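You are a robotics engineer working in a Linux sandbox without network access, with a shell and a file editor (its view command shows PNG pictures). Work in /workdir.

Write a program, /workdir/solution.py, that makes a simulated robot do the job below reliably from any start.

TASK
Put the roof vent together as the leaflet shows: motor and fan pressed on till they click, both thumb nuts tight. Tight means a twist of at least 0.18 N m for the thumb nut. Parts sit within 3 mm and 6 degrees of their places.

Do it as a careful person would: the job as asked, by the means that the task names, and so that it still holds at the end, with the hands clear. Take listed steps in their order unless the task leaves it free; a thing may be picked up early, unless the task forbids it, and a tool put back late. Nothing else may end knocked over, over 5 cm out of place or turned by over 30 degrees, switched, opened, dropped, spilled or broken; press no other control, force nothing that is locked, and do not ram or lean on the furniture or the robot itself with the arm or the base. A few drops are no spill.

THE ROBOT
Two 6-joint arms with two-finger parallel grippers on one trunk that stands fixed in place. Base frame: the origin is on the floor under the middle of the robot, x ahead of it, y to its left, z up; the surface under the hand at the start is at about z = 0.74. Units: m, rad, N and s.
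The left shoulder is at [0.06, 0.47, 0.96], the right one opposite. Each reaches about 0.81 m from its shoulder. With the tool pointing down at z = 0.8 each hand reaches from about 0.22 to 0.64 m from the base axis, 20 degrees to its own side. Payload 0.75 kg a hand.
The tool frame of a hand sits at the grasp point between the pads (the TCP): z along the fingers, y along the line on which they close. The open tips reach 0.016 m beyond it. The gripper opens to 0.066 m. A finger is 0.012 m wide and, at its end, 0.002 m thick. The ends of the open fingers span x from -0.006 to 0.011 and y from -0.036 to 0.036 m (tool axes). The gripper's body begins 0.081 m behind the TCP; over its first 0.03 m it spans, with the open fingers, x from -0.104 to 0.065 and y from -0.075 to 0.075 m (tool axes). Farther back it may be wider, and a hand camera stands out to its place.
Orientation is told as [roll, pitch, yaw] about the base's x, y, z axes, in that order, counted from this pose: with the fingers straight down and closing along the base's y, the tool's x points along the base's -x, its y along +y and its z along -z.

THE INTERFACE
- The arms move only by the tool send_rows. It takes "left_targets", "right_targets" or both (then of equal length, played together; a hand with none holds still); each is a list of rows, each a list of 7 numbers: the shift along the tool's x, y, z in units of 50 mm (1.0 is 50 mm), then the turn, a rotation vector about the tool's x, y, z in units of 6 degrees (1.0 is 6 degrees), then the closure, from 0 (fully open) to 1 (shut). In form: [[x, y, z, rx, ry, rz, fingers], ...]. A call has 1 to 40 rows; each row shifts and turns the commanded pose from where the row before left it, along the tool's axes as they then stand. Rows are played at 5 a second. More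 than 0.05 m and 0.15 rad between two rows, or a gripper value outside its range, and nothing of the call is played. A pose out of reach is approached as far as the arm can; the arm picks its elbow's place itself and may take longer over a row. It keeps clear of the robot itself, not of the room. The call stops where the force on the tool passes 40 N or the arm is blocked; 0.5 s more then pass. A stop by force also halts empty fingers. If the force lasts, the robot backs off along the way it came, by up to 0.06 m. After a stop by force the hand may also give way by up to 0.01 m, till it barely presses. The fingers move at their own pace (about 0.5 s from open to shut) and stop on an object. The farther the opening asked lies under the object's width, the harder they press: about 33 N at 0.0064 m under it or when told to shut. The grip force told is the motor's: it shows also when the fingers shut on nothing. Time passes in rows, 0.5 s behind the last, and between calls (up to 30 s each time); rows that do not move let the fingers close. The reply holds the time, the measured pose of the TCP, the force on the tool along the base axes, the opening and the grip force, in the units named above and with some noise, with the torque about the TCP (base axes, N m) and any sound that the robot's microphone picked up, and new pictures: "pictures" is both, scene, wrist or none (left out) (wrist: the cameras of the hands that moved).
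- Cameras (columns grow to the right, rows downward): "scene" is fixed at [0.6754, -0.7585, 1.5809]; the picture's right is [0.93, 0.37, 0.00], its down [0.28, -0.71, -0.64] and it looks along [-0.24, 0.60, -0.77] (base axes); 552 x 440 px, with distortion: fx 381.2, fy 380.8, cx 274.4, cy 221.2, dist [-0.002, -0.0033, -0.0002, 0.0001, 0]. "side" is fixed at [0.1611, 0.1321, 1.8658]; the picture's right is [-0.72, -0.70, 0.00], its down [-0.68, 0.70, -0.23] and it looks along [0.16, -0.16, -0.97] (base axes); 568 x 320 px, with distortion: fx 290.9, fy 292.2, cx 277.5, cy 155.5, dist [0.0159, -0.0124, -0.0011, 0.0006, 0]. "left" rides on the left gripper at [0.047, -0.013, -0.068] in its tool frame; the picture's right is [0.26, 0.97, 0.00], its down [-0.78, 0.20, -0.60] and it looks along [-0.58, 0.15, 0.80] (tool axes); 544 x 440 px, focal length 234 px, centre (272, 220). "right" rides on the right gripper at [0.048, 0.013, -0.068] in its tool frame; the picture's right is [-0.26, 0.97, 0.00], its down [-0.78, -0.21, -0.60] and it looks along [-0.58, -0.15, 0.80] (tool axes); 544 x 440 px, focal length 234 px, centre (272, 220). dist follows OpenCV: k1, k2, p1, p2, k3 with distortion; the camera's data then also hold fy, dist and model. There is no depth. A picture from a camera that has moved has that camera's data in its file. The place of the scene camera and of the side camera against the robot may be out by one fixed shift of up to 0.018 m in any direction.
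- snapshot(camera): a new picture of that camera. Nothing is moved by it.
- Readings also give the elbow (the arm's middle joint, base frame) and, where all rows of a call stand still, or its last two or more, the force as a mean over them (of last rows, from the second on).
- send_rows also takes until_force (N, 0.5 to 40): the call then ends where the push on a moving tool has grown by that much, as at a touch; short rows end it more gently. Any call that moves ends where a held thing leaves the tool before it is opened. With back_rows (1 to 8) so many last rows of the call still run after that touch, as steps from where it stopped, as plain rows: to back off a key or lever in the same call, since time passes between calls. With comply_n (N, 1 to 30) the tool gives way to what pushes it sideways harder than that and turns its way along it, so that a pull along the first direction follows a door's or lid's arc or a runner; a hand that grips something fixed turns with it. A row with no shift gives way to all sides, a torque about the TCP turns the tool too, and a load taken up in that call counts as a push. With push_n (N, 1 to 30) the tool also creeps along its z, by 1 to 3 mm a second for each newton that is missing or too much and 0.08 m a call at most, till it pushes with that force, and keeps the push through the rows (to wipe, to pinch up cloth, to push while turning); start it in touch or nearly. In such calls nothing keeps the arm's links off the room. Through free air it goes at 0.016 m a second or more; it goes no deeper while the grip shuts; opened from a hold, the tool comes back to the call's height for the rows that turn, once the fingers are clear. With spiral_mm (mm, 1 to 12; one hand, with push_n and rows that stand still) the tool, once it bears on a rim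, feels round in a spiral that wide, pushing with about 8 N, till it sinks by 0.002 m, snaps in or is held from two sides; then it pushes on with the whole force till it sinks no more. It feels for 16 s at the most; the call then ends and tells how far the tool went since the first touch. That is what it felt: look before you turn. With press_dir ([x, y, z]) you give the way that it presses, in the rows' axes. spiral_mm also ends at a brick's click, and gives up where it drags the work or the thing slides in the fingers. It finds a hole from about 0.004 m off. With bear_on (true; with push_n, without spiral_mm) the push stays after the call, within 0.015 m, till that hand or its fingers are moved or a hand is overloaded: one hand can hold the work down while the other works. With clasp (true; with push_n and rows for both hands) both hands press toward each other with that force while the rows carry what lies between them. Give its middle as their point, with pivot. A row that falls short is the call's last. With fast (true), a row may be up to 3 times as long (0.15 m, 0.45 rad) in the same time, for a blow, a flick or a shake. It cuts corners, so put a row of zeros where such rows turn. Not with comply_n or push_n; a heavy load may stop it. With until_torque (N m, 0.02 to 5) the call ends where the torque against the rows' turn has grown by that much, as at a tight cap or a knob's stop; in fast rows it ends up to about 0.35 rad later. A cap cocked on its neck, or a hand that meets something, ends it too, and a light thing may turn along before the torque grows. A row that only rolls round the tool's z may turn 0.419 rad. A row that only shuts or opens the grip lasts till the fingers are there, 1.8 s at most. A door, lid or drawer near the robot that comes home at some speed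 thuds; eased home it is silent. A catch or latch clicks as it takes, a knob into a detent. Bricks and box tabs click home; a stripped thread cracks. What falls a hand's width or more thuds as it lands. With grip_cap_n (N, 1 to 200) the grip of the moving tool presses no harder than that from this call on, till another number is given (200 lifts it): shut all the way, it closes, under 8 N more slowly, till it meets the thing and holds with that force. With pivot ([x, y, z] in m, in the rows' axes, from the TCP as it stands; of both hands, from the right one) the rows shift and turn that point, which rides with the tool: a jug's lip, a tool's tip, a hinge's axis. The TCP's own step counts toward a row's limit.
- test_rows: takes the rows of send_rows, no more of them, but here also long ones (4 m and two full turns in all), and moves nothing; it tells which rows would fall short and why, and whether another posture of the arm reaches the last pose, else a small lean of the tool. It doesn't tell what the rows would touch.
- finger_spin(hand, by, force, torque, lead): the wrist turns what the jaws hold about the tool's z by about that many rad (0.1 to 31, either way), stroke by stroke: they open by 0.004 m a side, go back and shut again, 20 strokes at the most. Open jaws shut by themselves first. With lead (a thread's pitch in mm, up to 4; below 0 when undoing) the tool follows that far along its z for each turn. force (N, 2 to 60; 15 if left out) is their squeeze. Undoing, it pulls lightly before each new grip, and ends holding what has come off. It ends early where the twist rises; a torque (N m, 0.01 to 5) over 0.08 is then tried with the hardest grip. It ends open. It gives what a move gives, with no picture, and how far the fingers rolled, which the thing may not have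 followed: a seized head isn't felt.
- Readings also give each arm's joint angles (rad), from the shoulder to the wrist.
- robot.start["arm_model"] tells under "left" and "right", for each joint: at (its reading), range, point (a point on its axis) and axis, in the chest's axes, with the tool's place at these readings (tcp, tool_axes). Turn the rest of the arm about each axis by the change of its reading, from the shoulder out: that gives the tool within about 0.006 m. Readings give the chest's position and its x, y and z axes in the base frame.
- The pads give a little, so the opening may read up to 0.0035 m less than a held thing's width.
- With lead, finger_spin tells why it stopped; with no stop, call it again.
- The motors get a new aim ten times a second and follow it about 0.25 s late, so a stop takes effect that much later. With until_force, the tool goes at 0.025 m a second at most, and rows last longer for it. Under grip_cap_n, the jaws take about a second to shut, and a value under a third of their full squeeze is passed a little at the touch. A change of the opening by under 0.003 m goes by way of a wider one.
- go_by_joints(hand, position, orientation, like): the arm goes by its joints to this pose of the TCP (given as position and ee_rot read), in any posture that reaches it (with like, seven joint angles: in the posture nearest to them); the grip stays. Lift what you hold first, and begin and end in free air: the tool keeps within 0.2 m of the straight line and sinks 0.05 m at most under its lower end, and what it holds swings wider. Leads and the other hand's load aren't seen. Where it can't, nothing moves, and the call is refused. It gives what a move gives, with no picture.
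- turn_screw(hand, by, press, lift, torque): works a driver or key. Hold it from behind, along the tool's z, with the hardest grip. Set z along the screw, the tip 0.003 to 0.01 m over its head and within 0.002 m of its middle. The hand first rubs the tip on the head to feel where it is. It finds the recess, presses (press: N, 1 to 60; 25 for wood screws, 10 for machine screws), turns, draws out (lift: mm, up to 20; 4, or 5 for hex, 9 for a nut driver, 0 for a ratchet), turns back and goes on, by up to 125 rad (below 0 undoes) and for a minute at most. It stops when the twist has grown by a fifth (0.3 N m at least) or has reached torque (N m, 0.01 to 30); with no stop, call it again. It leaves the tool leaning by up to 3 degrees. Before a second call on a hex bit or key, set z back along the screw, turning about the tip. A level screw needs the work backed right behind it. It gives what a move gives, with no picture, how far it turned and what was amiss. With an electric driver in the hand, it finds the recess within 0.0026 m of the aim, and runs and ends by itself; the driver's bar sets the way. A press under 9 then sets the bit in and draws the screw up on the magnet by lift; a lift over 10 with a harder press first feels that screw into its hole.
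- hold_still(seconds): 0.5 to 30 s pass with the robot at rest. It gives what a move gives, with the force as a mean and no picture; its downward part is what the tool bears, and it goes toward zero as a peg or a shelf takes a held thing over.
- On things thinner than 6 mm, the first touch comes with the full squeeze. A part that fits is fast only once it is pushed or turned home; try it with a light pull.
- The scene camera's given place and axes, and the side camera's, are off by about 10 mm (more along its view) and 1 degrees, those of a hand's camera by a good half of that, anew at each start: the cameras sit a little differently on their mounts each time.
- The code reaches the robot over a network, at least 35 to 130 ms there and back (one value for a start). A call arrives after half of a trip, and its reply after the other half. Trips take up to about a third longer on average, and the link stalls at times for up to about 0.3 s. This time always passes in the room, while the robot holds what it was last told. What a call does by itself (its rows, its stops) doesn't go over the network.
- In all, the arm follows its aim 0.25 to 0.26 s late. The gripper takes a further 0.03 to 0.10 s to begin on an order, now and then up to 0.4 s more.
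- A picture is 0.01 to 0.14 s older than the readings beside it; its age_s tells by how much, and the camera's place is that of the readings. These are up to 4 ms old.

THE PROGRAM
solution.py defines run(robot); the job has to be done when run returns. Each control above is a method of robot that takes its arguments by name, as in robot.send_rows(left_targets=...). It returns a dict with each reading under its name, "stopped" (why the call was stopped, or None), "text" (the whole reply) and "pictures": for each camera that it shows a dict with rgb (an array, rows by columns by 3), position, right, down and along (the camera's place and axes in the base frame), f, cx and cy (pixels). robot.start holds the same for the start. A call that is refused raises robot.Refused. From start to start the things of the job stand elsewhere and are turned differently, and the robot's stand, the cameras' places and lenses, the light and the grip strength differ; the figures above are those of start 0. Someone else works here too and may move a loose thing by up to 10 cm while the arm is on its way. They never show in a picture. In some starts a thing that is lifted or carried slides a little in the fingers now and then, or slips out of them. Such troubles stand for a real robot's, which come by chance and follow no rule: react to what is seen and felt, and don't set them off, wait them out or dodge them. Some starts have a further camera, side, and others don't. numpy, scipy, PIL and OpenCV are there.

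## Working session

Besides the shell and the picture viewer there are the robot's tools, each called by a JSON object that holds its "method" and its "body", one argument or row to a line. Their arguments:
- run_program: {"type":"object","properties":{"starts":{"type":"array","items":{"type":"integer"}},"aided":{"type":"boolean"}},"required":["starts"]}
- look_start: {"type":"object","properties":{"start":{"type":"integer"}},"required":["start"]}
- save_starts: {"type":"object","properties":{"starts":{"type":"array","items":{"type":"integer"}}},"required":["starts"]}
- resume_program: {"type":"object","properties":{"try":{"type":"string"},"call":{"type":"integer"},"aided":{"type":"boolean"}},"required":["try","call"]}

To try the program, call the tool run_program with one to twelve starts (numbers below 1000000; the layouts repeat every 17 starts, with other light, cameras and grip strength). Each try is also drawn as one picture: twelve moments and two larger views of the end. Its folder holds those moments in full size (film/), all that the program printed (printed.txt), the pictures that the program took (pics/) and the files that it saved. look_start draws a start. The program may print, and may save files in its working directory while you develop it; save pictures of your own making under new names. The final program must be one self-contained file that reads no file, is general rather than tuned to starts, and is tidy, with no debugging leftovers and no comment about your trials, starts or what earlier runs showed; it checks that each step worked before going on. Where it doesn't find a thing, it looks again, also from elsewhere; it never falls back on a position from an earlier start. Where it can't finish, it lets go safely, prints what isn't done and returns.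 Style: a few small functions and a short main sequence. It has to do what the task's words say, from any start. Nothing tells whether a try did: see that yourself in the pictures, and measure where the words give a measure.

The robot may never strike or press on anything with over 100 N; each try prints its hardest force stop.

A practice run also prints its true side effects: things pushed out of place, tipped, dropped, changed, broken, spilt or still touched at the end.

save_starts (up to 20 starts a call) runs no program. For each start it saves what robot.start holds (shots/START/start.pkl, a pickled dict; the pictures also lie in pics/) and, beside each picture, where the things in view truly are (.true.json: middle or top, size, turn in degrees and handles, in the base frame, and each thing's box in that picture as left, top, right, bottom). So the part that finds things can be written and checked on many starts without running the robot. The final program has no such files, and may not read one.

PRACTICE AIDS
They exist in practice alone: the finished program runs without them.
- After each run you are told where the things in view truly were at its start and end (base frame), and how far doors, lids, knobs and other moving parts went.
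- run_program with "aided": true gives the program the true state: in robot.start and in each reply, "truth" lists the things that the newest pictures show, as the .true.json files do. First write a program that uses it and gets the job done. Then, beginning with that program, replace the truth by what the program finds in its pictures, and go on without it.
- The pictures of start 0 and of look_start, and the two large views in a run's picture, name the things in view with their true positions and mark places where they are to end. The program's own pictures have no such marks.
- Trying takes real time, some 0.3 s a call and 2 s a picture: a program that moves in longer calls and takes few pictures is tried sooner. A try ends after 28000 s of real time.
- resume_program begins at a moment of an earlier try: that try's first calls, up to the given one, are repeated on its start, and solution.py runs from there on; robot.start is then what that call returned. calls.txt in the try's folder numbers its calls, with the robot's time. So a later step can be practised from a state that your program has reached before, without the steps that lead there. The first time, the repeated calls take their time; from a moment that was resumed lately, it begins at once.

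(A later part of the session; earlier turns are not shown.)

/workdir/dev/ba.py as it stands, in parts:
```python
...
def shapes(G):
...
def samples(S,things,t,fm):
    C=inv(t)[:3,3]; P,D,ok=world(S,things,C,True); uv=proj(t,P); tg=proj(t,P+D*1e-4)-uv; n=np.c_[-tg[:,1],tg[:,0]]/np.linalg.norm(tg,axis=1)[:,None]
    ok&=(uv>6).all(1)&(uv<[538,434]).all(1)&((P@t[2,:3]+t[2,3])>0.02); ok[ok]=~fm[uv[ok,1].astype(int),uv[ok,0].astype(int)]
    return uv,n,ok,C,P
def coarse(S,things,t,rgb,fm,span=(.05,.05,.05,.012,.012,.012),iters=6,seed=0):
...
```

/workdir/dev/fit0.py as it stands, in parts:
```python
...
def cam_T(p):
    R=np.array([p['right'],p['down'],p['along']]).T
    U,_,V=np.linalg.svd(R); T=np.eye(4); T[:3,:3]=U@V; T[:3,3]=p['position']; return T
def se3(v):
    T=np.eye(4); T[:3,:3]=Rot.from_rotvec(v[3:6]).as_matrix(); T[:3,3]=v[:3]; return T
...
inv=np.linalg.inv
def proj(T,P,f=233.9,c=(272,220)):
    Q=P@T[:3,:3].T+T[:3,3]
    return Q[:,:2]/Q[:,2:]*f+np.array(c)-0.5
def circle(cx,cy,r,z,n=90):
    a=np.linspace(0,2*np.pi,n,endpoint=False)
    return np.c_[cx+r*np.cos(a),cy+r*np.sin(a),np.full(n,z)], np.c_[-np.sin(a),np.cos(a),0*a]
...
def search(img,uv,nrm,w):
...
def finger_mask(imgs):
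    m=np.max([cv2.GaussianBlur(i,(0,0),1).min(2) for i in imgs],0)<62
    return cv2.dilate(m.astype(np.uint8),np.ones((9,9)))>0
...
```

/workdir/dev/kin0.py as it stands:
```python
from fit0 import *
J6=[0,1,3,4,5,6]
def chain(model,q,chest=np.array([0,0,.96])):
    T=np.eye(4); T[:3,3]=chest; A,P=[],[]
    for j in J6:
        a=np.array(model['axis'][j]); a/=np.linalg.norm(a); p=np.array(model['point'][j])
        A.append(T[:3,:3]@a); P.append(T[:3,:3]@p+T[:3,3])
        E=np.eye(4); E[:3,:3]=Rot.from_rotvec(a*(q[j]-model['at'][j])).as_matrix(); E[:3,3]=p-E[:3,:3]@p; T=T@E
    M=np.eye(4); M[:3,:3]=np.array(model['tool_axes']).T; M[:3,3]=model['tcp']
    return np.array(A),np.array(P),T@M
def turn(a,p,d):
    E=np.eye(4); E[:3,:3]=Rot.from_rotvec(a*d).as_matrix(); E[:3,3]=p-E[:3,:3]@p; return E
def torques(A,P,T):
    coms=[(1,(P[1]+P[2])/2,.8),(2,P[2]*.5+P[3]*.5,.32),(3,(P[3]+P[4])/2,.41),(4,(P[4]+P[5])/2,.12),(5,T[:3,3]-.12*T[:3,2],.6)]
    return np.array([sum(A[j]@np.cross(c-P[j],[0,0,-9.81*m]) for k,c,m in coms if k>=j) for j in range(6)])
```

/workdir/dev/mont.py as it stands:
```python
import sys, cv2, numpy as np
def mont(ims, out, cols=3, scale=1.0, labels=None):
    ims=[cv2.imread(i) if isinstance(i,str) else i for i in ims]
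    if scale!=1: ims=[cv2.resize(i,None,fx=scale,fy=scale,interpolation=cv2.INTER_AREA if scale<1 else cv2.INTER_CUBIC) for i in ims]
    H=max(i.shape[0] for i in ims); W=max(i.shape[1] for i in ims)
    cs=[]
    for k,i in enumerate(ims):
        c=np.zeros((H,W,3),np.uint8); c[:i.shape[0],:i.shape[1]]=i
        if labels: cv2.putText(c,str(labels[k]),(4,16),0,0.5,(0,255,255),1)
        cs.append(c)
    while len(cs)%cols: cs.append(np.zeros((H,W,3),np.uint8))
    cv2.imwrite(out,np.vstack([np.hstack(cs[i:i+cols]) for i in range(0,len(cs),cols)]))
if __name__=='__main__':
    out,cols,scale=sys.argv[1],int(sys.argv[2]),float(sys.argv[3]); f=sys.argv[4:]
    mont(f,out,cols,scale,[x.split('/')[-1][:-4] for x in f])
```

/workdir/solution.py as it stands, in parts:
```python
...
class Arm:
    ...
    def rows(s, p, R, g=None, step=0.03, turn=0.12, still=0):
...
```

{"method": "run_program", "body": {
  "starts": [12],
  "aided": true
}}

```text
start 12: the program ran to its end; ended at 70 s after 46 calls; force stops 0; side effects: none; picture: runs/004_start12/film.png
truly, at the start (base frame, m): vent base middle [0.517, 0.182, 0.794], turned -178.0 degrees; fly screen middle [0.612, 0.391, 0.749], turned -90.0 degrees; vent dome middle [0.537, -0.092, 0.765], turned -167.0 degrees; spacer middle [0.376, 0.106, 0.76], turned -18.0 degrees; spacer middle [0.358, -0.268, 0.76], turned -129.0 degrees; fan motor middle [0.489, 0.365, 0.76], turned -39.0 degrees; fan middle [0.369, 0.368, 0.753], turned -93.0 degrees; thumb nut middle [0.312, 0.043, 0.747], turned -90.0 degrees; thumb nut middle [0.326, -0.027, 0.747], turned -94.0 degrees
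truly, at the end (base frame, m): vent base middle [0.526, 0.185, 0.794], turned -177.0 degrees; fly screen middle [0.612, 0.391, 0.749], turned -90.0 degrees; vent dome middle [0.537, -0.092, 0.765], turned -167.0 degrees; spacer middle [0.376, 0.106, 0.76], turned -18.0 degrees; spacer middle [0.358, -0.268, 0.76], turned -129.0 degrees; fan motor middle [0.489, 0.365, 0.76], turned -39.0 degrees; fan middle [0.369, 0.368, 0.753], turned -93.0 degrees; thumb nut middle [0.312, 0.043, 0.747], turned -90.0 degrees; thumb nut middle [0.326, -0.027, 0.747], turned -94.0 degrees; leaflet middle [0.846, 0.169, 0.873], turned -88.0 degrees
: [0.002, -0.006, -1.586]
left_force: [1.4, -0.4, -3.0]
left_mean force: [1.54, -0.97, -1.9]
left_ft_torque: [-0.08, -0.06, 0.04]
left_grip_width: 0.0
left_finger_force: 17.2
left_joint angles: [0.59, 0.867, 0.0, 0.998, 0.003, 1.272, -0.997]
left_elbow: [0.282, 0.3209, 1.109]
right_position: [0.3008, -0.4017, 1.0495]
right_ee_rot: [0.012, 0.005, -0.001]
right_force: [-0.1, 0.8, -0.5]
right_mean force: [0.52, 0.28, 0.25]
right_ft_torque: [-0.01, -0.03, -0.02]
right_grip_width: 0.066
right_finger_force: 0.1
right_joint angles: [0.265, -0.356, 0.0, 1.97, 0.014, 1.531, 0.267]
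right_elbow: [0.0131, -0.483, 1.2618]
left joints allow a turn about the tool's z of: [1.92, -4.014]
chest position: [0.0001, -0.0001, 0.9601]
chest axes: [[1.0, 0.0, 0.0], [0.0, 1.0, 0.0], [0.0, 0.0, 1.0]] {'name': 'vent base', 'centre': [0.526, 0.184, 0.794], 'size': [0.198, 0.198, 0.109], 'yaw': -178.0, 'tilt': 0, 'foot_top_z': [0.74, 0.849]}
left cmd [0.526  0.2295 0.822 ] got [0.5226 0.2181 0.8236] err mm [ -3.4 -11.4   1.6] rot deg [-0.62 -0.37 -1.31] F [ 4.7 -2.8 -1.6] w 0.0 None
left cmd [0.526  0.2295 0.762 ] got [0.5292 0.2153 0.7807] err mm [  3.2 -14.2  18.7] rot deg [-1.33 -1.73 -1.08] F [-0.5 -0.3  1.1] w 0.0 None
time_s: 65.8
left_position: [0.5292, 0.2153, 0.7807]
left_ee_rot: [0.002, -0.038, -0.717]
left_force: [-0.5, -0.3, 1.1]
left_mean force: [0.28, -0.07, 1.4]
left_ft_torque: [0.04, 0.06, -0.08]
left_grip_width: 0.0
left_finger_force: 17.1
left_joint angles: [0.496, 0.824, 0.0, 1.23, 0.007, 1.049, -0.227]
left_elbow: [0.289, 0.3461, 1.1199]
right_position: [0.3008, -0.4018, 1.0496]
right_ee_rot: [0.012, 0.005, -0.001]
right_force: [-1.0, -0.3, 0.2]
right_mean force: [0.25, 0.17, -0.08]
right_ft_torque: [0.05, -0.01, -0.01]
right_grip_width: 0.066
right_finger_force: 0.0
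right_joint angles: [0.265, -0.356, 0.0, 1.97, 0.014, 1.531, 0.265]
right_elbow: [0.0131, -0.483, 1.2618]
left joints allow a turn about the tool's z of: [2.793, -3.142]
chest position: [0.0001, -0.0001, 0.9601]
chest axes: [[1.0, 0.0, 0.0], [0.0, 1.0, 0.0], [0.0, 0.0, 1.0]] {'name': 'vent base', 'centre': [0.526, 0.184, 0.794], 'size': [0.198, 0.198, 0.109], 'yaw': -178.0, 'tilt': 0, 'foot_top_z': [0.74, 0.849]}
left cmd [0.526  0.2295 0.762 ] got [0.5254 0.2114 0.7788] err mm [ -0.6 -18.1  16.8] rot deg [-1.47 -1.45 -1.31] F [-3.1  0.9  1.3] w 0.0462 None
left cmd [0.526  0.2295 0.892 ] got [0.5182 0.2191 0.8925] err mm [ -7.8 -10.4   0.5] rot deg [-0.51  0.29 -1.08] F [ 0.3 -0.3 -2.3] w 0.0465 None
```

```bash
cd /workdir; grep -E "^(left|right) cmd" runs/004_start12/printed.txt | tail -11 | cut -c1-150; P=runs/004_start12/pics; F=($(ls $P/*_left.png | tail -n 7)); python3 dev/mont.py view/m.png 3 .7 ${F[@]:0:6}
```

```text
left cmd [0.517 0.146 0.9  ] got [0.5165 0.1434 0.8912] err mm [-0.5 -2.6 -8.8] rot deg [0.92 0.69 0.11] F [ 6.9 -5.  -0.1] w 0.066 None
left cmd [0.517 0.148 0.9  ] got [0.5162 0.1457 0.8884] err mm [ -0.8  -2.3 -11.6] rot deg [0.97 0.92 0.11] F [ 7.5 -4.7  0.5] w 0.066 None
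left cmd [0.517 0.15  0.9  ] got [0.517  0.1492 0.8883] err mm [  0.   -0.8 -11.7] rot deg [0.97 0.92 0.17] F [ 7.3 -6.   0.2] w 0.066 None
left cmd [0.526  0.1695 0.842 ] got [0.5237 0.1657 0.8419] err mm [-2.3 -3.8 -0.1] rot deg [ 0.4  -0.12 -0.18] F [ 2.1 -1.9  0.4] w 0.046 None
left cmd [0.526  0.1695 0.762 ] got [0.53   0.1661 0.7768] err mm [ 4.  -3.4 14.8] rot deg [-0.12 -0.92 -0.18] F [-5.1  2.5 12.6] w 0.0469 None
left cmd [0.526  0.1695 0.762 ] got [0.526  0.1573 0.7734] err mm [  0.  -12.2  11.4] rot deg [-1.04 -1.2  -0.8 ] F [ 0.6 -0.3 -0.3] w 0.0 stopped in 
left cmd [0.526  0.1695 0.822 ] got [0.5209 0.16   0.8222] err mm [-5.1 -9.5  0.2] rot deg [-0.34 -0.11 -0.87] F [ 1.4 -0.4 -3. ] w 0.0 None
left cmd [0.526  0.2295 0.822 ] got [0.5226 0.2181 0.8236] err mm [ -3.4 -11.4   1.6] rot deg [-0.62 -0.37 -1.31] F [ 4.7 -2.8 -1.6] w 0.0 None
left cmd [0.526  0.2295 0.762 ] got [0.5292 0.2153 0.7807] err mm [  3.2 -14.2  18.7] rot deg [-1.33 -1.73 -1.08] F [-0.5 -0.3  1.1] w 0.0 None
left cmd [0.526  0.2295 0.762 ] got [0.5254 0.2114 0.7788] err mm [ -0.6 -18.1  16.8] rot deg [-1.47 -1.45 -1.31] F [-3.1  0.9  1.3] w 0.0462 None
left cmd [0.526  0.2295 0.892 ] got [0.5182 0.2191 0.8925] err mm [ -7.8 -10.4   0.5] rot deg [-0.51  0.29 -1.08] F [ 0.3 -0.3 -2.3] w 0.0465 None
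```

View /workdir/view/m.png

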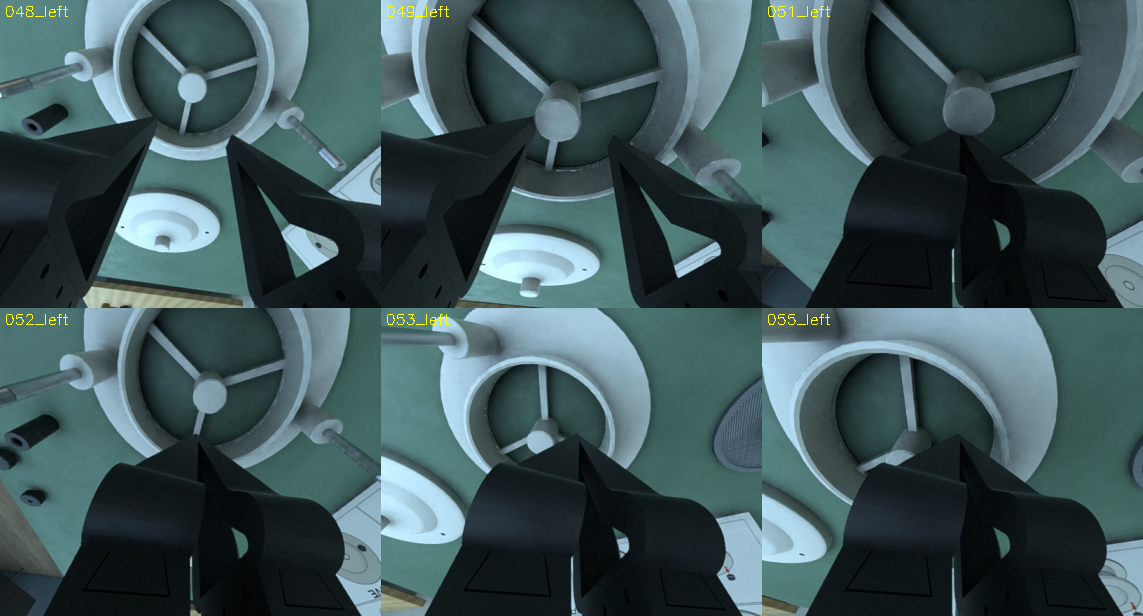

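```bash
cd /workdir/dev; cat > truepose.py <<'EOF'
from ba import *
from kin0 import *
np.set_printoptions(suppress=True,linewidth=170)
G=pickle.load(open('/workdir/dev/ba2.pkl','rb'))[0]; S=shapes(G)
def vec(e): return np.r_[e[:3,3],Rot.from_matrix(e[:3,:3]).as_rotvec()]
def refine(things,t,rgb,fm,ws=(6,4,3,2,2,1.5,1.5)):
    img=cv2.GaussianBlur(rgb.astype(np.float32),(0,0),0.7); t0=t
    for w in ws:
        uv,n,ok,C,P=samples(S,things,t,fm); uv,n,P=uv[ok],n[ok],P[ok]; off,st=search(img,uv,n,w)
        J=np.array([((proj(se3(np.eye(6)[k]*1e-6)@t,P)-uv)*n).sum(1)/1e-6 for k in range(6)]).T
        W=(st>5)/(1+(off/max(w/5,.35))**2)/.5**2; pw=1/np.r_[[.02]*3,[.06]*3]**2
        H=J.T@(J*W[:,None])+np.diag(pw); t=se3(np.linalg.solve(H,J.T@(W*off)-pw*vec(t@inv(t0))))@t
    return t,H,np.median(abs(off))
EOF
cat > k2.py <<'EOF'
from truepose import *
L=pickle.load(open('../runs/004_start12/log.pkl','rb')); things=pickle.load(open('ba2.pkl','rb'))[2]
V=[l for l in L[2:] if 'left' in l['r']['pictures']][:24]
L3=pickle.load(open('../runs/003_start12/log.pkl','rb'))
fm=finger_mask([l['r']['pictures']['left']['rgb'] for l in L3[2:25] if 'left' in l['r']['pictures']])
d=None
for i,l in enumerate(V):
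    p=l['r']['pictures']['left']; t=inv(cam_T(p))
    t=coarse(S,things,t,p['rgb'],fm) if d is None else t@d
    t,H,m=refine(things,t,p['rgb'],fm); d=cam_T(p)@t
    true=inv(t); rd=cam_T(p); tip=np.array([0,-.01,.095,1]); q=np.array(l['r']['left_joint angles'])[J6]
    if i==0: q0=q
    print(i,'cmd-read',((l['cp']-l['r']['left_position'])*1e3).round(1),'tip true-read',((true@tip-rd@tip)[:3]*1e3).round(1),np.degrees(Rot.from_matrix(true[:3,:3]@rd[:3,:3].T).as_rotvec()).round(2),round(m,2),((q-q0)*1e3).round())
EOF
python3 k2.py; grep -n "stopped in" ../runs/004_start12/printed.txt | cut -c100-400
```

```text
0 cmd-read [-4.6  1.4 -3.4] tip true-read [-3.   7.3  6.7] [-1.59  2.62 -0.1 ] 0.19 [0. 0. 0. 0. 0. 0.]
1 cmd-read [ 1.  -2.5 12.6] tip true-read [-2.9  7.2  6.8] [-1.62  2.64  0.03] 0.2 [  0.   3.  45.   0. -19.   0.]
2 cmd-read [ 0.3 -1.4 12.4] tip true-read [-2.8  7.   7. ] [-1.62  2.67  0.01] 0.19 [  0.   7.  42.   0. -19. -11.]
3 cmd-read [1.3 1.3 0.2] tip true-read [-2.9  7.2  6.8] [-1.56  2.63 -0.04] 0.19 [  5. -16.  42.   0. -18.   1.]
4 cmd-read [1.2 2.2 0.5] tip true-read [-2.8  7.3  6.8] [-1.58  2.61 -0.04] 0.21 [  7. -12.  35.   0. -14.  -7.]
5 cmd-read [-1.7  0.  13.1] tip true-read [-3.2  7.4  7. ] [-1.61  2.65  0.02] 0.2 [  2.  19.  17.   0. -11.  -2.]
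6 cmd-read [ 0.5 -0.4 12.7] tip true-read [-2.8  7.   6.8] [-1.6   2.64  0.02] 0.21 [  2.  12.  31.   4. -12.   3.]
7 cmd-read [ 1.3 -1.4 12.3] tip true-read [-2.7  7.2  6.7] [-1.63  2.65  0.02] 0.2 [  2.   5.  43.   4. -18. -16.]
8 cmd-read [-0.6 -0.3 11.7] tip true-read [-2.8  7.2  6.7] [-1.59  2.67 -0.  ] 0.19 [ 2. 15. 21. -2. -7.  3.]
9 cmd-read [-0.9 -1.5 -0.8] tip true-read [-2.8  7.2  6.7] [-1.61  2.66 -0.06] 0.18 [ -2. -14.  36.   2. -12. -13.]
10 cmd-read [ 1.2  1.  -0.7] tip true-read [-2.9  7.2  6.8] [-1.58  2.65 -0.05] 0.17 [  5. -18.  42.  -2. -16.   1.]
11 cmd-read [-1.4 -0.4 11.7] tip true-read [-2.8  7.2  6.7] [-1.62  2.61 -0.02] 0.19 [-2. 22.  7.  4.  3. -6.]
12 cmd-read [-1.4 -2.3 11.4] tip true-read [-2.8  7.3  6.8] [-1.62  2.62 -0.03] 0.2 [ 0. 22.  7.  4.  3. -4.]
13 cmd-read [-0.8 -4.2 11. ] tip true-read [-2.8  7.   7. ] [-1.62  2.65 -0.04] 0.17 [ 0. 22.  7.  4.  5. -2.]
14 cmd-read [-1.5 -3.6  7.7] tip true-read [-2.9  7.5  6.9] [-1.62  2.65 -0.06] 0.2 [ 3. 22. -4.  2.  7.  1.]
15 cmd-read [-1.8 -2.6  3. ] tip true-read [-2.9  7.3  6.7] [-1.58  2.65 -0.11] 0.17 [  9.  21. -20.   2.  14.   3.]
16 cmd-read [-1.8 -1.7 -0.5] tip true-read [-3.   7.5  7. ] [-1.57  2.68 -0.15] 0.19 [ 12.  21. -32.   2.  19.   7.]
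17 cmd-read [-1.3 -2.1 -0.5] tip true-read [-2.8  7.6  6.8] [-1.58  2.66 -0.13] 0.2 [ 16.  26. -39.   2.  21.  10.]
18 cmd-read [-1.2 -0.  -0.6] tip true-read [-2.9  7.7  6.7] [-1.58  2.66 -0.14] 0.19 [ 16.  26. -39.   2.  23.  10.]
19 cmd-read [-0.8  1.7  1.9] tip true-read [-2.7  7.5  6.8] [-1.56  2.69 -0.13] 0.19 [ 16.  26. -32.   2.  16.  10.]
20 cmd-read [-0.9  3.7  2. ] tip true-read [-2.7  7.4  6.7] [-1.57  2.7  -0.14] 0.2 [ 16.  26. -30.   2.  16.  10.]
21 cmd-read [0.5 2.6 8.8] tip true-read [-3.   7.3  7. ] [-1.57  2.68 -0.07] 0.19 [12. 26. -7.  2.  5. 10.]
22 cmd-read [ 0.8  2.3 11.6] tip true-read [-2.7  7.2  7. ] [-1.6   2.67 -0.04] 0.19 [ 9. 24.  5.  2.  0.  7.]
23 cmd-read [ 0.   0.8 11.7] tip true-read [-2.7  7.3  6.9] [-1.61  2.64 -0.01] 0.2 [ 3. 15. 22.  2. -9.  1.]
1.04 -1.2  -0.8 ] F [ 0.6 -0.3 -0.3] w 0.0 stopped in row 3 (left hand): the held thing left the tool; the commanded pose is now the measured one
ed one
```

```bash
cd /workdir; cat > dev/lib1.py <<'EOF'
import numpy as np, pickle
from scipy.spatial.transform import Rotation as Rot
np.set_printoptions(suppress=True, linewidth=170)
inv = np.linalg.inv
R0 = np.diag([-1., 1., -1.]); J6 = [0, 1, 3, 4, 5, 6]
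def pose(p, R):
    T = np.eye(4); T[:3, :3] = R; T[:3, 3] = p; return T
def se3(v): return pose(v[:3], Rot.from_rotvec(v[3:]).as_matrix())
def vec(T): return np.r_[T[:3, 3], Rot.from_matrix(T[:3, :3]).as_rotvec()]
def rot_of(e): return Rot.from_euler('xyz', e).as_matrix() @ R0
def down(p, yaw=0., pitch=0., roll=0.): return pose(p, rot_of(np.radians([roll, pitch, yaw])))
LOG = []
class Arm:
    def __init__(s, robot, side):
        s.robot, s.side = robot, side
        m = robot.start['arm_model'][side]; c = np.array(robot.start['chest position'])
        s.at = np.array(m['at'])[J6]; s.ax = np.array(m['axis'])[J6]; s.ax /= np.linalg.norm(s.ax, axis=1)[:, None]; s.pt = np.array(m['point'])[J6] + c
        s.home = pose(m['tcp'] + c, Rot.from_matrix(np.array(m['tool_axes']).T).as_matrix())
        s.read(robot.start); s.cmd = s.T.copy(); s.g = 0.
    def fk(s, q):
        T = np.eye(4); Jc = []
        for a, p, d in zip(s.ax, s.pt, q - s.at):
            Jc.append((T[:3, :3] @ a, T[:3, :3] @ p + T[:3, 3])); R = Rot.from_rotvec(a * d).as_matrix(); T = T @ pose(p - R @ p, R)
        T = T @ s.home
        return T, np.array([np.r_[np.cross(a, T[:3, 3] - p), a] for a, p in Jc]).T
    def ik(s, G, q=None):
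        q = (s.q if q is None else q).copy()
        for _ in range(30):
            T, J = s.fk(q); e = np.r_[G[:3, 3] - T[:3, 3], Rot.from_matrix(G[:3, :3] @ T[:3, :3].T).as_rotvec()]
            if np.abs(e).max() < 1e-6: break
            d = np.linalg.solve(J.T @ J + 1e-7 * np.eye(6), J.T @ e); q += d / max(1, np.abs(d).max() / .3)
        return q
    def read(s, r):
        s.r = r; s.T = pose(r[s.side + '_position'], rot_of(r[s.side + '_ee_rot']))
        s.q = np.array(r[s.side + '_joint angles'])[J6]; s.q = s.ik(s.T)
        s.f = np.array(r[s.side + '_force']); s.w = r[s.side + '_grip_width']
    def play(s, poses, g=None, **kw):
        s.g = s.g if g is None else g; rows = []
        for T in poses:
            v = vec(inv(s.cmd) @ T); s.cmd = T; rows.append([float(x) for x in [*v[:3] / .05, *v[3:] / np.radians(6), s.g]])
        for i in range(0, len(rows), 40): r = s.robot.send_rows(**{s.side + '_targets': rows[i:i + 40]}, **kw)
        s.read(r)
        if r['stopped'] or 'out of reach' in r['text']:
            print('STOP', r['stopped'], [l for l in r['text'].split('\n') if 'reach' in l]); s.cmd = s.T.copy()
        LOG.append(dict(side=s.side, cmd=s.cmd, r=r)); return r
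    def go(s, G, g=None, step=.03, still=0, **kw):
        rv = Rot.from_matrix(s.cmd[:3, :3].T @ G[:3, :3]).as_rotvec(); d = G[:3, 3] - s.cmd[:3, 3]
        n = int(max(1, np.ceil(np.linalg.norm(d) / step), np.ceil(np.linalg.norm(rv) / .12)))
        return s.play([pose(s.cmd[:3, 3] + d * k / n, s.cmd[:3, :3] @ Rot.from_rotvec(rv * k / n).as_matrix()) for k in range(1, n + 1)] + [G] * still, g, **kw)
    def jump(s, G):
        r = s.robot.go_by_joints(hand=s.side, position=[float(x) for x in G[:3, 3]], orientation=[float(x) for x in Rot.from_matrix(G[:3, :3] @ R0).as_euler('xyz')])
        s.read(r); s.cmd = G; LOG.append(dict(side=s.side, cmd=s.cmd, r=r)); return r
    def lag(s): return ((s.ik(s.cmd) - s.q) * 1e3).round(1)
    def wait(s, t): s.read(s.robot.hold_still(seconds=t))
def extra(r):
    import re
    return [l for l in r['text'].split('\n') if not re.match(r'(left|right)[_ ](pos|ee|force|mean|ft|grip|finger|elbow|joint)|chest|time', l)]
def dump(name='log.pkl'): pickle.dump(LOG, open(name, 'wb'))
EOF
cat > dev/e4.py <<'EOF'
def run(robot):
    L, R = Arm(robot, 'left'), Arm(robot, 'right')
    LOG.append(dict(side=None, r=robot.start))
    W = dict(pictures='wrist', still=3)
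    print(extra(R.jump(down([0.30, -0.40, 1.05]))), R.lag())
    for c in [[0.47, 0.2, 0.90], [0.35, 0.3, 0.85]]:
        G = down(c, -30)
        print(extra(L.jump(G)), L.lag()); q0 = L.ik(G)
        for d in [.06, -.06, .06, .065, .067, .04, .03, .02, .015, .01, -.06, -.065]:
            L.play([L.fk(L.ik(L.cmd) + (q0 + d * np.array([1, -1, 1, 1, -1, 1]) - L.ik(L.cmd)) * k / 3)[0] for k in (1, 2, 3)])
            print(d, L.lag(), L.f)
            if abs(d) in (.06, .067):
                for t in (.5, 1, 4): L.wait(t); print('   wait', t, L.lag())
    # photograph the left gripper
    L.go(down([0.36, 0.10, 0.92], 90))
    R.go(down([0.36, -0.12, 0.97], 90, -45))
    for yaw, g in [(90, 0), (0, 0), (0, .6), (0, 1)]:
        L.go(down([0.36, 0.10, 0.92], yaw), g=g, still=3, pictures='wrist')
        r = R.go(R.cmd, **W)
    dump()
EOF
cat dev/lib1.py dev/e4.py > solution.py
```

```text
(no output)
```

{"method": "run_program", "body": {
  "starts": [12],
  "aided": true
}}

```text
start 12: the program ran to its end; ended at 125 s after 67 calls; force stops 0; side effects: none; picture: runs/005_start12/film.png
truly, at the start (base frame, m): vent base middle [0.517, 0.182, 0.794], turned -178.0 degrees; fly screen middle [0.612, 0.391, 0.749], turned -90.0 degrees; vent dome middle [0.537, -0.092, 0.765], turned -167.0 degrees; spacer middle [0.376, 0.106, 0.76], turned -18.0 degrees; spacer middle [0.358, -0.268, 0.76], turned -129.0 degrees; fan motor middle [0.489, 0.365, 0.76], turned -39.0 degrees; fan middle [0.369, 0.368, 0.753], turned -93.0 degrees; thumb nut middle [0.312, 0.043, 0.747], turned -90.0 degrees; thumb nut middle [0.326, -0.027, 0.747], turned -94.0 degrees
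truly, at the end (base frame, m): vent base middle [0.517, 0.182, 0.794], turned -178.0 degrees; fly screen middle [0.612, 0.391, 0.749], turned -90.0 degrees; vent dome middle [0.537, -0.092, 0.765], turned -167.0 degrees; spacer middle [0.376, 0.106, 0.76], turned -18.0 degrees; spacer middle [0.358, -0.268, 0.76], turned -129.0 degrees; fan motor middle [0.489, 0.365, 0.76], turned -39.0 degrees; fan middle [0.369, 0.368, 0.753], turned -93.0 degrees; thumb nut middle [0.312, 0.043, 0.747], turned -90.0 degrees; thumb nut middle [0.326, -0.027, 0.747], turned -94.0 degrees
-11.1  10.1] [ 4.4 -3.3 -0.9]
   wait 0.5 [  4.1 -34.3   1.    0.4  -7.8   8.8]
   wait 1 [  4.1 -33.7   0.5   0.4  -8.    8.8]
   wait 4 [  4.  -31.9  -1.1   0.6  -6.2   8.7]
0.065 [  7.2 -37.6   1.3   1.   -1.9   8. ] [ 4.6 -3.  -0.6]
0.067 [  6.8 -35.8  -1.6   3.   -2.7   9.7] [ 3.9 -3.2 -0.7]
   wait 0.5 [  6.7 -35.5  -1.9   3.   -2.8   9.6]
   wait 1 [  6.4 -34.8  -2.7   3.   -2.7   9.3]
   wait 4 [  6.  -32.6  -4.3   3.   -3.2   8.8]
0.04 [ -4.9  -4.  -24.4  -2.5   7.1 -10.2] [-3.6  2.4 -0.7]
0.03 [ -2.5  -6.4 -19.5  -3.9   7.   -4. ] [-4.1  3.1 -0.2]
0.02 [ -3.1  -8.4 -14.8  -4.6   0.2  -6. ] [-4.1  2.7 -0.9]
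0.015 [ -4.8  -7.4 -12.9   1.6  -3.8  -2.3] [-4.2  2.1 -0.3]
0.01 [ -3.3  -4.1 -17.1  -3.3   3.1  -6.9] [-2.9  1.5  0.4]
-0.06 [ -0.8  -2.1 -24.6  -3.4   6.9  -4.1] [-4.5  1.9 -0.1]
   wait 0.5 [ -0.6  -1.3 -26.   -3.4   9.5  -4.1]
   wait 1 [ -0.5  -1.4 -25.3  -3.4   9.   -4. ]
   wait 4 [  0.1  -2.5 -23.5  -3.3   8.2  -3.3]
-0.065 [ -5.   -1.  -24.3  -0.5   7.   -3. ] [-3.7  2.2  0.4]
[] [  4.8 -25.8   2.4   2.6  -4.6   3.5]
0.06 [  3.  -21.7  -2.4   5.9  -3.5   2. ] [ 3.7 -2.  -0.9]
   wait 0.5 [  1.5 -19.1  -4.8   7.6  -1.6  -2.6]
   wait 1 [  2.  -18.8  -5.3   7.6  -1.5  -2. ]
   wait 4 [  1.3 -17.7  -6.4   7.6  -1.4  -2.8]
-0.06 [ -2.8  -4.  -11.7   1.1  -0.4  -6.6] [-2.3  1.2  0.2]
   wait 0.5 [ -2.2  -5.4 -11.    1.5  -0.6  -3.3]
   wait 1 [-1.8 -5.8 -9.8  1.5 -1.3 -2.9]
   wait 4 [-1.1 -6.4 -8.8  1.5 -0.6 -2.2]
0.06 [  8.8 -23.3  -2.   -0.4  -6.5  16.1] [ 2.6 -1.6 -1.5]
   wait 0.5 [  7.7 -23.4  -2.3   1.   -7.   12. ]
   wait 1 [  7.4 -23.   -2.9   1.   -6.8  11.7]
   wait 4 [  6.9 -19.5  -6.6  -0.3  -4.5  12.2]
0.065 [  2.  -21.9  -4.    7.5  -2.9  -3.4] [ 1.8 -1.3 -2.4]
0.067 [  1.2 -22.8  -2.1   7.2  -1.8  -0.4] [ 3.6 -1.3 -1.5]
   wait 0.5 [  1.1 -22.6  -2.4   7.2  -1.7  -0.6]
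   wait 1 [  0.7 -22.1  -3.1   7.2  -1.5  -1. ]
   wait 4 [ -0.2 -21.   -5.5   7.2   0.8   0.3]
0.04 [  0.   -1.4 -18.8  -1.5   5.2  -4.1] [-2.5  1.1  0.9]
0.03 [  1.9  -1.2 -17.5  -7.    2.    0.4] [-2.6  0.7  0.7]
0.02 [ -5.3  -2.5 -12.5   1.3  -2.4  -6.4] [-3.4  1.   0.3]
0.015 [ -5.2  -2.9 -12.2  -3.9  -1.3 -10.3] [-2.6  1.2  0.7]
0.01 [ -1.5  -5.1 -12.   -9.   -1.6   0.5] [-3.5  0.7  0.8]
-0.06 [ -4.2  -2.3 -18.3  -8.1   8.   -4.8] [-3.2  0.8  0.7]
   wait 0.5 [ -3.1  -1.8 -18.5  -7.9   8.9  -1.8]
   wait 1 [ -3.9  -1.7 -18.8  -5.5  10.1  -4.2]
   wait 4 [ -3.7  -2.9 -16.5  -5.7   8.9  -5.8]
-0.065 [ -6.6  -4.9 -11.3  -5.5   0.3  -4.4] [-3.2  1.1 -0.3]
```

```bash
cd /workdir; head -12 runs/005_start12/printed.txt | cut -c1-200; P=runs/005_start12/pics; python3 dev/mont.py view/m.png 2 1 $(ls $P/*_right.png | tail -n 4)
```

```text
[] [ -9.5 -17.2   2.7   2.7  -0.9  -4.6]
[] [  1.4  -6.7 -16.    0.3  -3.3  -6.2]
0.06 [  3.  -39.    7.7   4.7 -10.2   6.1] [ 4.3 -4.1 -0.7]
   wait 0.5 [  2.6 -38.2   4.9   4.6  -8.2   5.9]
   wait 1 [  2.3 -37.4   3.6   4.6  -7.6   5.5]
   wait 4 [  2.1 -36.    2.5   4.6  -8.    5.3]
-0.06 [ -1.4  -4.4 -25.8  -3.7  10.2  -8.9] [-3.8  2.4  0.5]
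   wait 0.5 [ -1.9  -7.1 -22.3  -1.7   7.3  -9.7]
   wait 1 [ -2.   -6.2 -23.4  -1.5   9.6  -7.9]
   wait 4 [ -1.7  -7.2 -21.9  -1.5   9.2  -7.6]
0.06 [  3.7 -36.3   7.4   7.  -11.1  10.1] [ 4.4 -3.3 -0.9]
   wait 0.5 [  4.1 -34.3   1.    0.4  -7.8   8.8]
```

View /workdir/view/m.png

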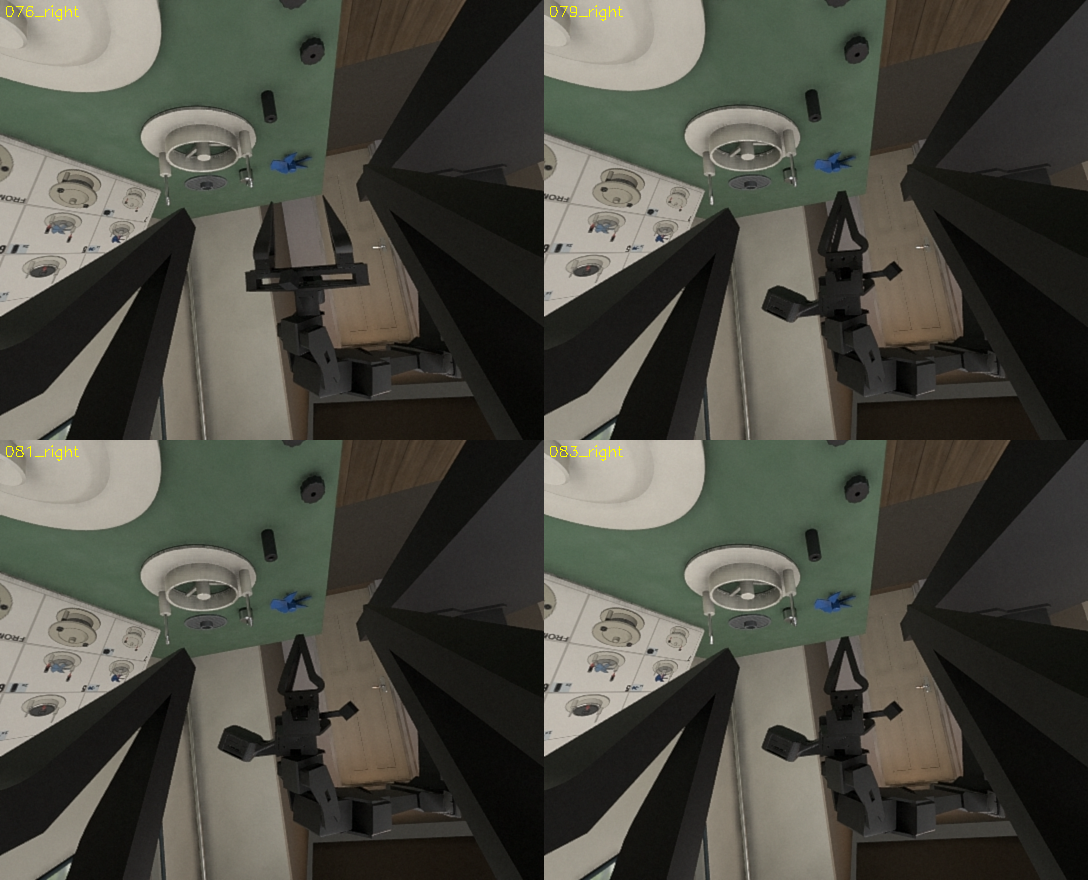

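```bash
cd /workdir; cat > dev/e5.py <<'EOF'
def run(robot):
    L, R = Arm(robot, 'left'), Arm(robot, 'right')
    out = {}
    R.jump(down([0.30, -0.40, 1.05]))
    G = down([0.42, 0.15, 0.90], -30); L.jump(G); q0 = L.ik(G); S = np.array([1, -1, 1, 1, -1, 1])
    def rec(k): out.setdefault(k, []).append(np.r_[L.ik(L.cmd) - q0, L.q - q0, L.r['time_s']])
    for d in list(np.arange(0, .045, .0015)) + list(np.arange(.045, -.02, -.0015)):
        L.play([L.fk(q0 + d * S)[0]]); rec('ramp')
    for k in range(12):
        L.play([L.cmd]); rec('still')
    for k in range(8):
        L.wait(.5); rec('still')
    rng = np.random.default_rng(0); band = np.array([.008, .022, .02, .012, .014, .014])
    for k in range(12):
        q1 = q0 + rng.normal(size=6) * .006; n = 10
        seq = [q1 + band * (-1) ** i * (1 - i / n) for i in range(n) for _ in range(1 + k % 2)] + [q1] * 2
        L.play([L.fk(q)[0] for q in seq]); rec('dither%d' % (k % 2))
    pickle.dump(out, open('fric.pkl', 'wb'))
EOF
cat dev/lib1.py dev/e5.py > solution.py
```

```text
(no output)
```

{"method": "run_program", "body": {
  "starts": [12]
}}

```text
start 12: the program ran to its end; ended at 124 s after 108 calls; force stops 0; side effects: none; picture: runs/006_start12/film.png
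truly, at the start (base frame, m): vent base middle [0.517, 0.182, 0.794], turned -178.0 degrees; fly screen middle [0.612, 0.391, 0.749], turned -90.0 degrees; vent dome middle [0.537, -0.092, 0.765], turned -167.0 degrees; spacer middle [0.376, 0.106, 0.76], turned -18.0 degrees; spacer middle [0.358, -0.268, 0.76], turned -129.0 degrees; fan motor middle [0.489, 0.365, 0.76], turned -39.0 degrees; fan middle [0.369, 0.368, 0.753], turned -93.0 degrees; thumb nut middle [0.312, 0.043, 0.747], turned -90.0 degrees; thumb nut middle [0.326, -0.027, 0.747], turned -94.0 degrees
truly, at the end (base frame, m): vent base middle [0.517, 0.182, 0.794], turned -178.0 degrees; fly screen middle [0.612, 0.391, 0.749], turned -90.0 degrees; vent dome middle [0.537, -0.092, 0.765], turned -167.0 degrees; spacer middle [0.376, 0.106, 0.76], turned -18.0 degrees; spacer middle [0.358, -0.268, 0.76], turned -129.0 degrees; fan motor middle [0.489, 0.365, 0.76], turned -39.0 degrees; fan middle [0.369, 0.368, 0.753], turned -93.0 degrees; thumb nut middle [0.312, 0.043, 0.747], turned -90.0 degrees; thumb nut middle [0.326, -0.027, 0.747], turned -94.0 degrees; leaflet middle [0.846, 0.169, 0.873], turned -88.0 degrees
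```

```bash
cd /workdir/dev; cat > plot.py <<'EOF'
import cv2, numpy as np
COL=[(0,0,220),(200,0,0),(0,140,0),(0,140,220),(160,0,160),(100,100,100)]
def plot(series,w=420,h=240,title=''):
    im=np.full((h,w,3),255,np.uint8); xs=np.concatenate([s[0] for s in series]); ys=np.concatenate([s[1] for s in series])
    x0,x1,y0,y1=xs.min(),xs.max(),ys.min(),ys.max()
    f=lambda x,y:(int(40+(x-x0)/(x1-x0+1e-12)*(w-50)),int(h-15-(y-y0)/(y1-y0+1e-12)*(h-35)))
    for y in np.linspace(y0,y1,5): cv2.line(im,f(x0,y),f(x1,y),(220,220,220)); cv2.putText(im,'%.1f'%y,(0,f(x0,y)[1]+4),0,.35,(0,0,0))
    for k,(x,y) in enumerate(series):
        p=[f(a,b) for a,b in zip(x,y)]; cv2.polylines(im,[np.array(p)],False,COL[k%6],1,cv2.LINE_AA)
        for q in p: cv2.circle(im,q,1,COL[k%6],-1)
    cv2.putText(im,title+'  x:%.1f..%.1f'%(x0,x1),(45,12),0,.4,(0,0,0)); return im
EOF
python3 -c "
import pickle,numpy as np
from plot import *; from mont import mont
np.set_printoptions(suppress=True,linewidth=170)
o=pickle.load(open('../runs/006_start12/fric.pkl','rb'))
a=np.array(o['ramp']+o['still'])*1e3; t=np.arange(len(a))
mont([plot([(t,a[:,j]),(t,a[:,6+j])],title='joint %d'%(j+1)) for j in range(6)],'../view/m.png',3)
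for k in ('dither0','dither1'):
    a=np.array(o[k])*1e3; print(k); print((a[:,:6]-a[:,6:12]).round(1))
"
```

```text
dither0
[[  1.5 -27.2  -5.    2.1  -6.    3. ]
 [  1.5 -21.6  -8.3   0.2  -6.4   3.6]
 [ -1.9 -20.6 -19.5   0.5   6.8  -2.5]
 [  1.5 -19.8 -17.1  -0.3   2.4   0.1]
 [ -0.9 -15.2 -15.4  -1.4  -1.4  -1.1]
 [  1.2 -25.1  -6.   -1.   -4.7   2.2]]
dither1
[[  1.7 -17.2 -10.7   3.5  -3.    1.1]
 [  1.1 -13.7 -16.6   1.5   1.5   1.4]
 [  0.2 -20.2  -7.1   0.1  -6.7  -3.1]
 [  1.1 -16.9 -14.3   0.5  -0.2   2.6]
 [ -3.7 -17.9 -17.7   0.9  -1.6  -2.4]
 [ -1.2 -20.5  -8.8   4.1   2.2  -1.6]]
```

View /workdir/view/m.png

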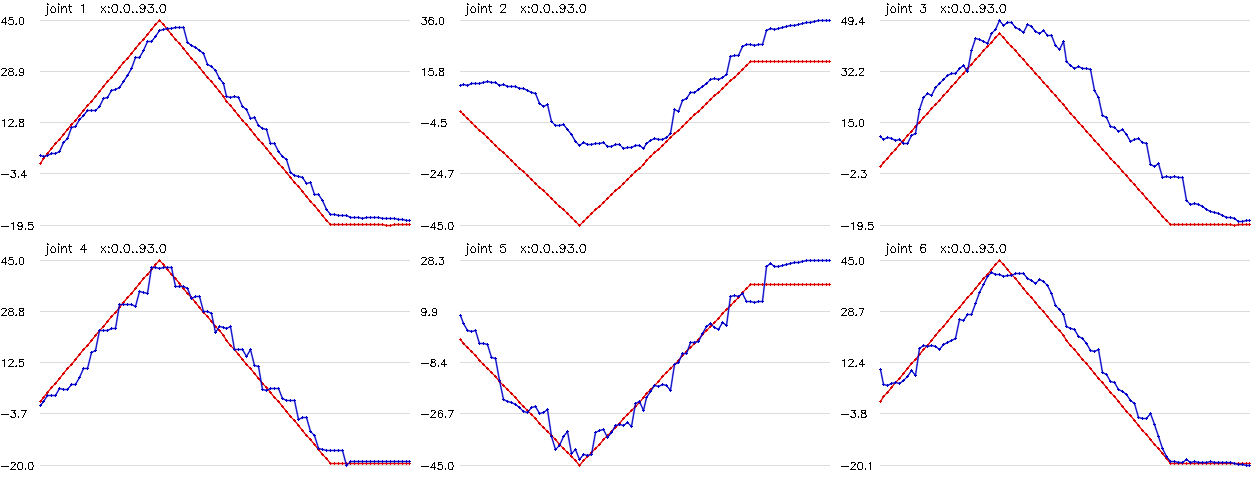

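```bash
cd /workdir/dev; python3 -c "
import pickle,numpy as np
from plot import *; from mont import mont
from lib1 import *
class Rb: start=pickle.load(open('../shots/12/start.pkl','rb'))
L=Arm(Rb,'left'); q0=L.ik(down([0.42, 0.15, 0.90], -30)); print(q0); print(L.fk(q0)[1].round(3))
o=pickle.load(open('../runs/006_start12/fric.pkl','rb'))
a=np.array(o['ramp']+o['still']); t=np.arange(len(a))
c=np.array([L.fk(q0+x[:6])[0][:3,3] for x in a])*1e3; m=np.array([L.fk(q0+x[6:12])[0][:3,3] for x in a])*1e3
u=np.array([.36,-.32,0]); u/=np.linalg.norm(u); B=np.array([u,[-u[1],u[0],0],[0,0,1]]); c=(c-c[0]*0)@B.T; m=m@B.T
mont([plot([(t,c[:,j]-c[0,j]),(t,m[:,j]-c[0,j])],title=n) for j,n in enumerate(['radial','tang','z'])]+[plot([(t,(m-c)[:,j])],title='err') for j in range(3)],'../view/m.png',3)
for k in ('dither0','dither1'):
    a=np.array(o[k]); print((np.array([L.fk(q0+x[6:12])[0][:3,3]-L.fk(q0+x[:6])[0][:3,3] for x in a])@B.T*1e3).round(1))
a=np.array(o['still']); print((a[:,6:12]*1e3).round(1)); print(a[:,12])
"
```

```text
[0.72658073 0.50319423 1.38816133 0.00012531 1.25119735 0.20215015]
[[-0.32  -0.045 -0.22  -0.126 -0.149  0.   ]
 [-0.36   0.04   0.195 -0.142  0.133  0.   ]
 [-0.    -0.482 -0.285  0.     0.    -0.   ]
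 [ 0.     0.664  0.664 -0.709  0.664  0.001]
 [ 0.     0.747  0.747  0.63   0.747 -0.   ]
 [-1.     0.    -0.     0.315 -0.     1.   ]]
[[ -4.5   1.1 -14.4]
 [ -5.1   0.7 -12.8]
 [ -5.9  -0.8 -15.4]
 [ -6.    0.6 -14.2]
 [ -6.   -0.6 -11.5]
 [ -4.4   0.4 -13.6]]
[[ -4.9   1.5 -11.3]
 [ -5.6   0.8 -11.2]
 [ -4.8   0.1 -11.7]
 [ -5.5   0.7 -12. ]
 [ -6.9  -1.6 -13.5]
 [ -3.7   0.2 -12.2]]
[[-16.3  26.1  -3.1 -15.5  13.2 -19.1]
 [-16.5  26.4  -3.5 -15.5  13.4 -19.3]
 [-16.5  26.4  -3.5 -15.5  13.4 -19.3]
 [-16.5  31.8 -11.4 -20.   25.8 -18.3]
 [-17.1  32.7 -12.6 -18.8  26.9 -19.2]
 [-17.   32.5 -12.3 -19.   25.8 -19.1]
 [-17.2  32.7 -12.7 -19.   26.  -19.2]
 [-17.3  33.  -13.2 -19.   26.2 -19.3]
 [-17.3  33.3 -14.1 -19.   26.8 -19.3]
 [-17.   33.8 -14.9 -19.   27.1 -19. ]
 [-17.1  34.  -15.3 -19.   27.3 -19.2]
 [-17.3  34.3 -15.8 -19.   27.5 -19.3]
 [-17.4  34.5 -16.2 -19.   27.6 -19.4]
 [-17.4  35.  -17.  -19.   28.  -19.4]
 [-17.4  35.  -17.  -19.   28.  -19.4]
 [-17.5  35.3 -17.4 -19.   28.2 -19.6]
 [-17.8  35.9 -18.2 -19.   28.3 -19.8]
 [-17.8  35.9 -18.2 -19.   28.3 -19.8]
 [-18.1  36.  -18.1 -19.   28.  -20.1]
 [-18.1  36.  -18.1 -19.   28.  -20.1]]
[59.7 60.5 61.2 62.  62.7 63.5 64.2 65.  65.7 66.5 67.2 68.  69.  70.1 71.1 72.2 73.2 74.2 75.3 76.3]
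```

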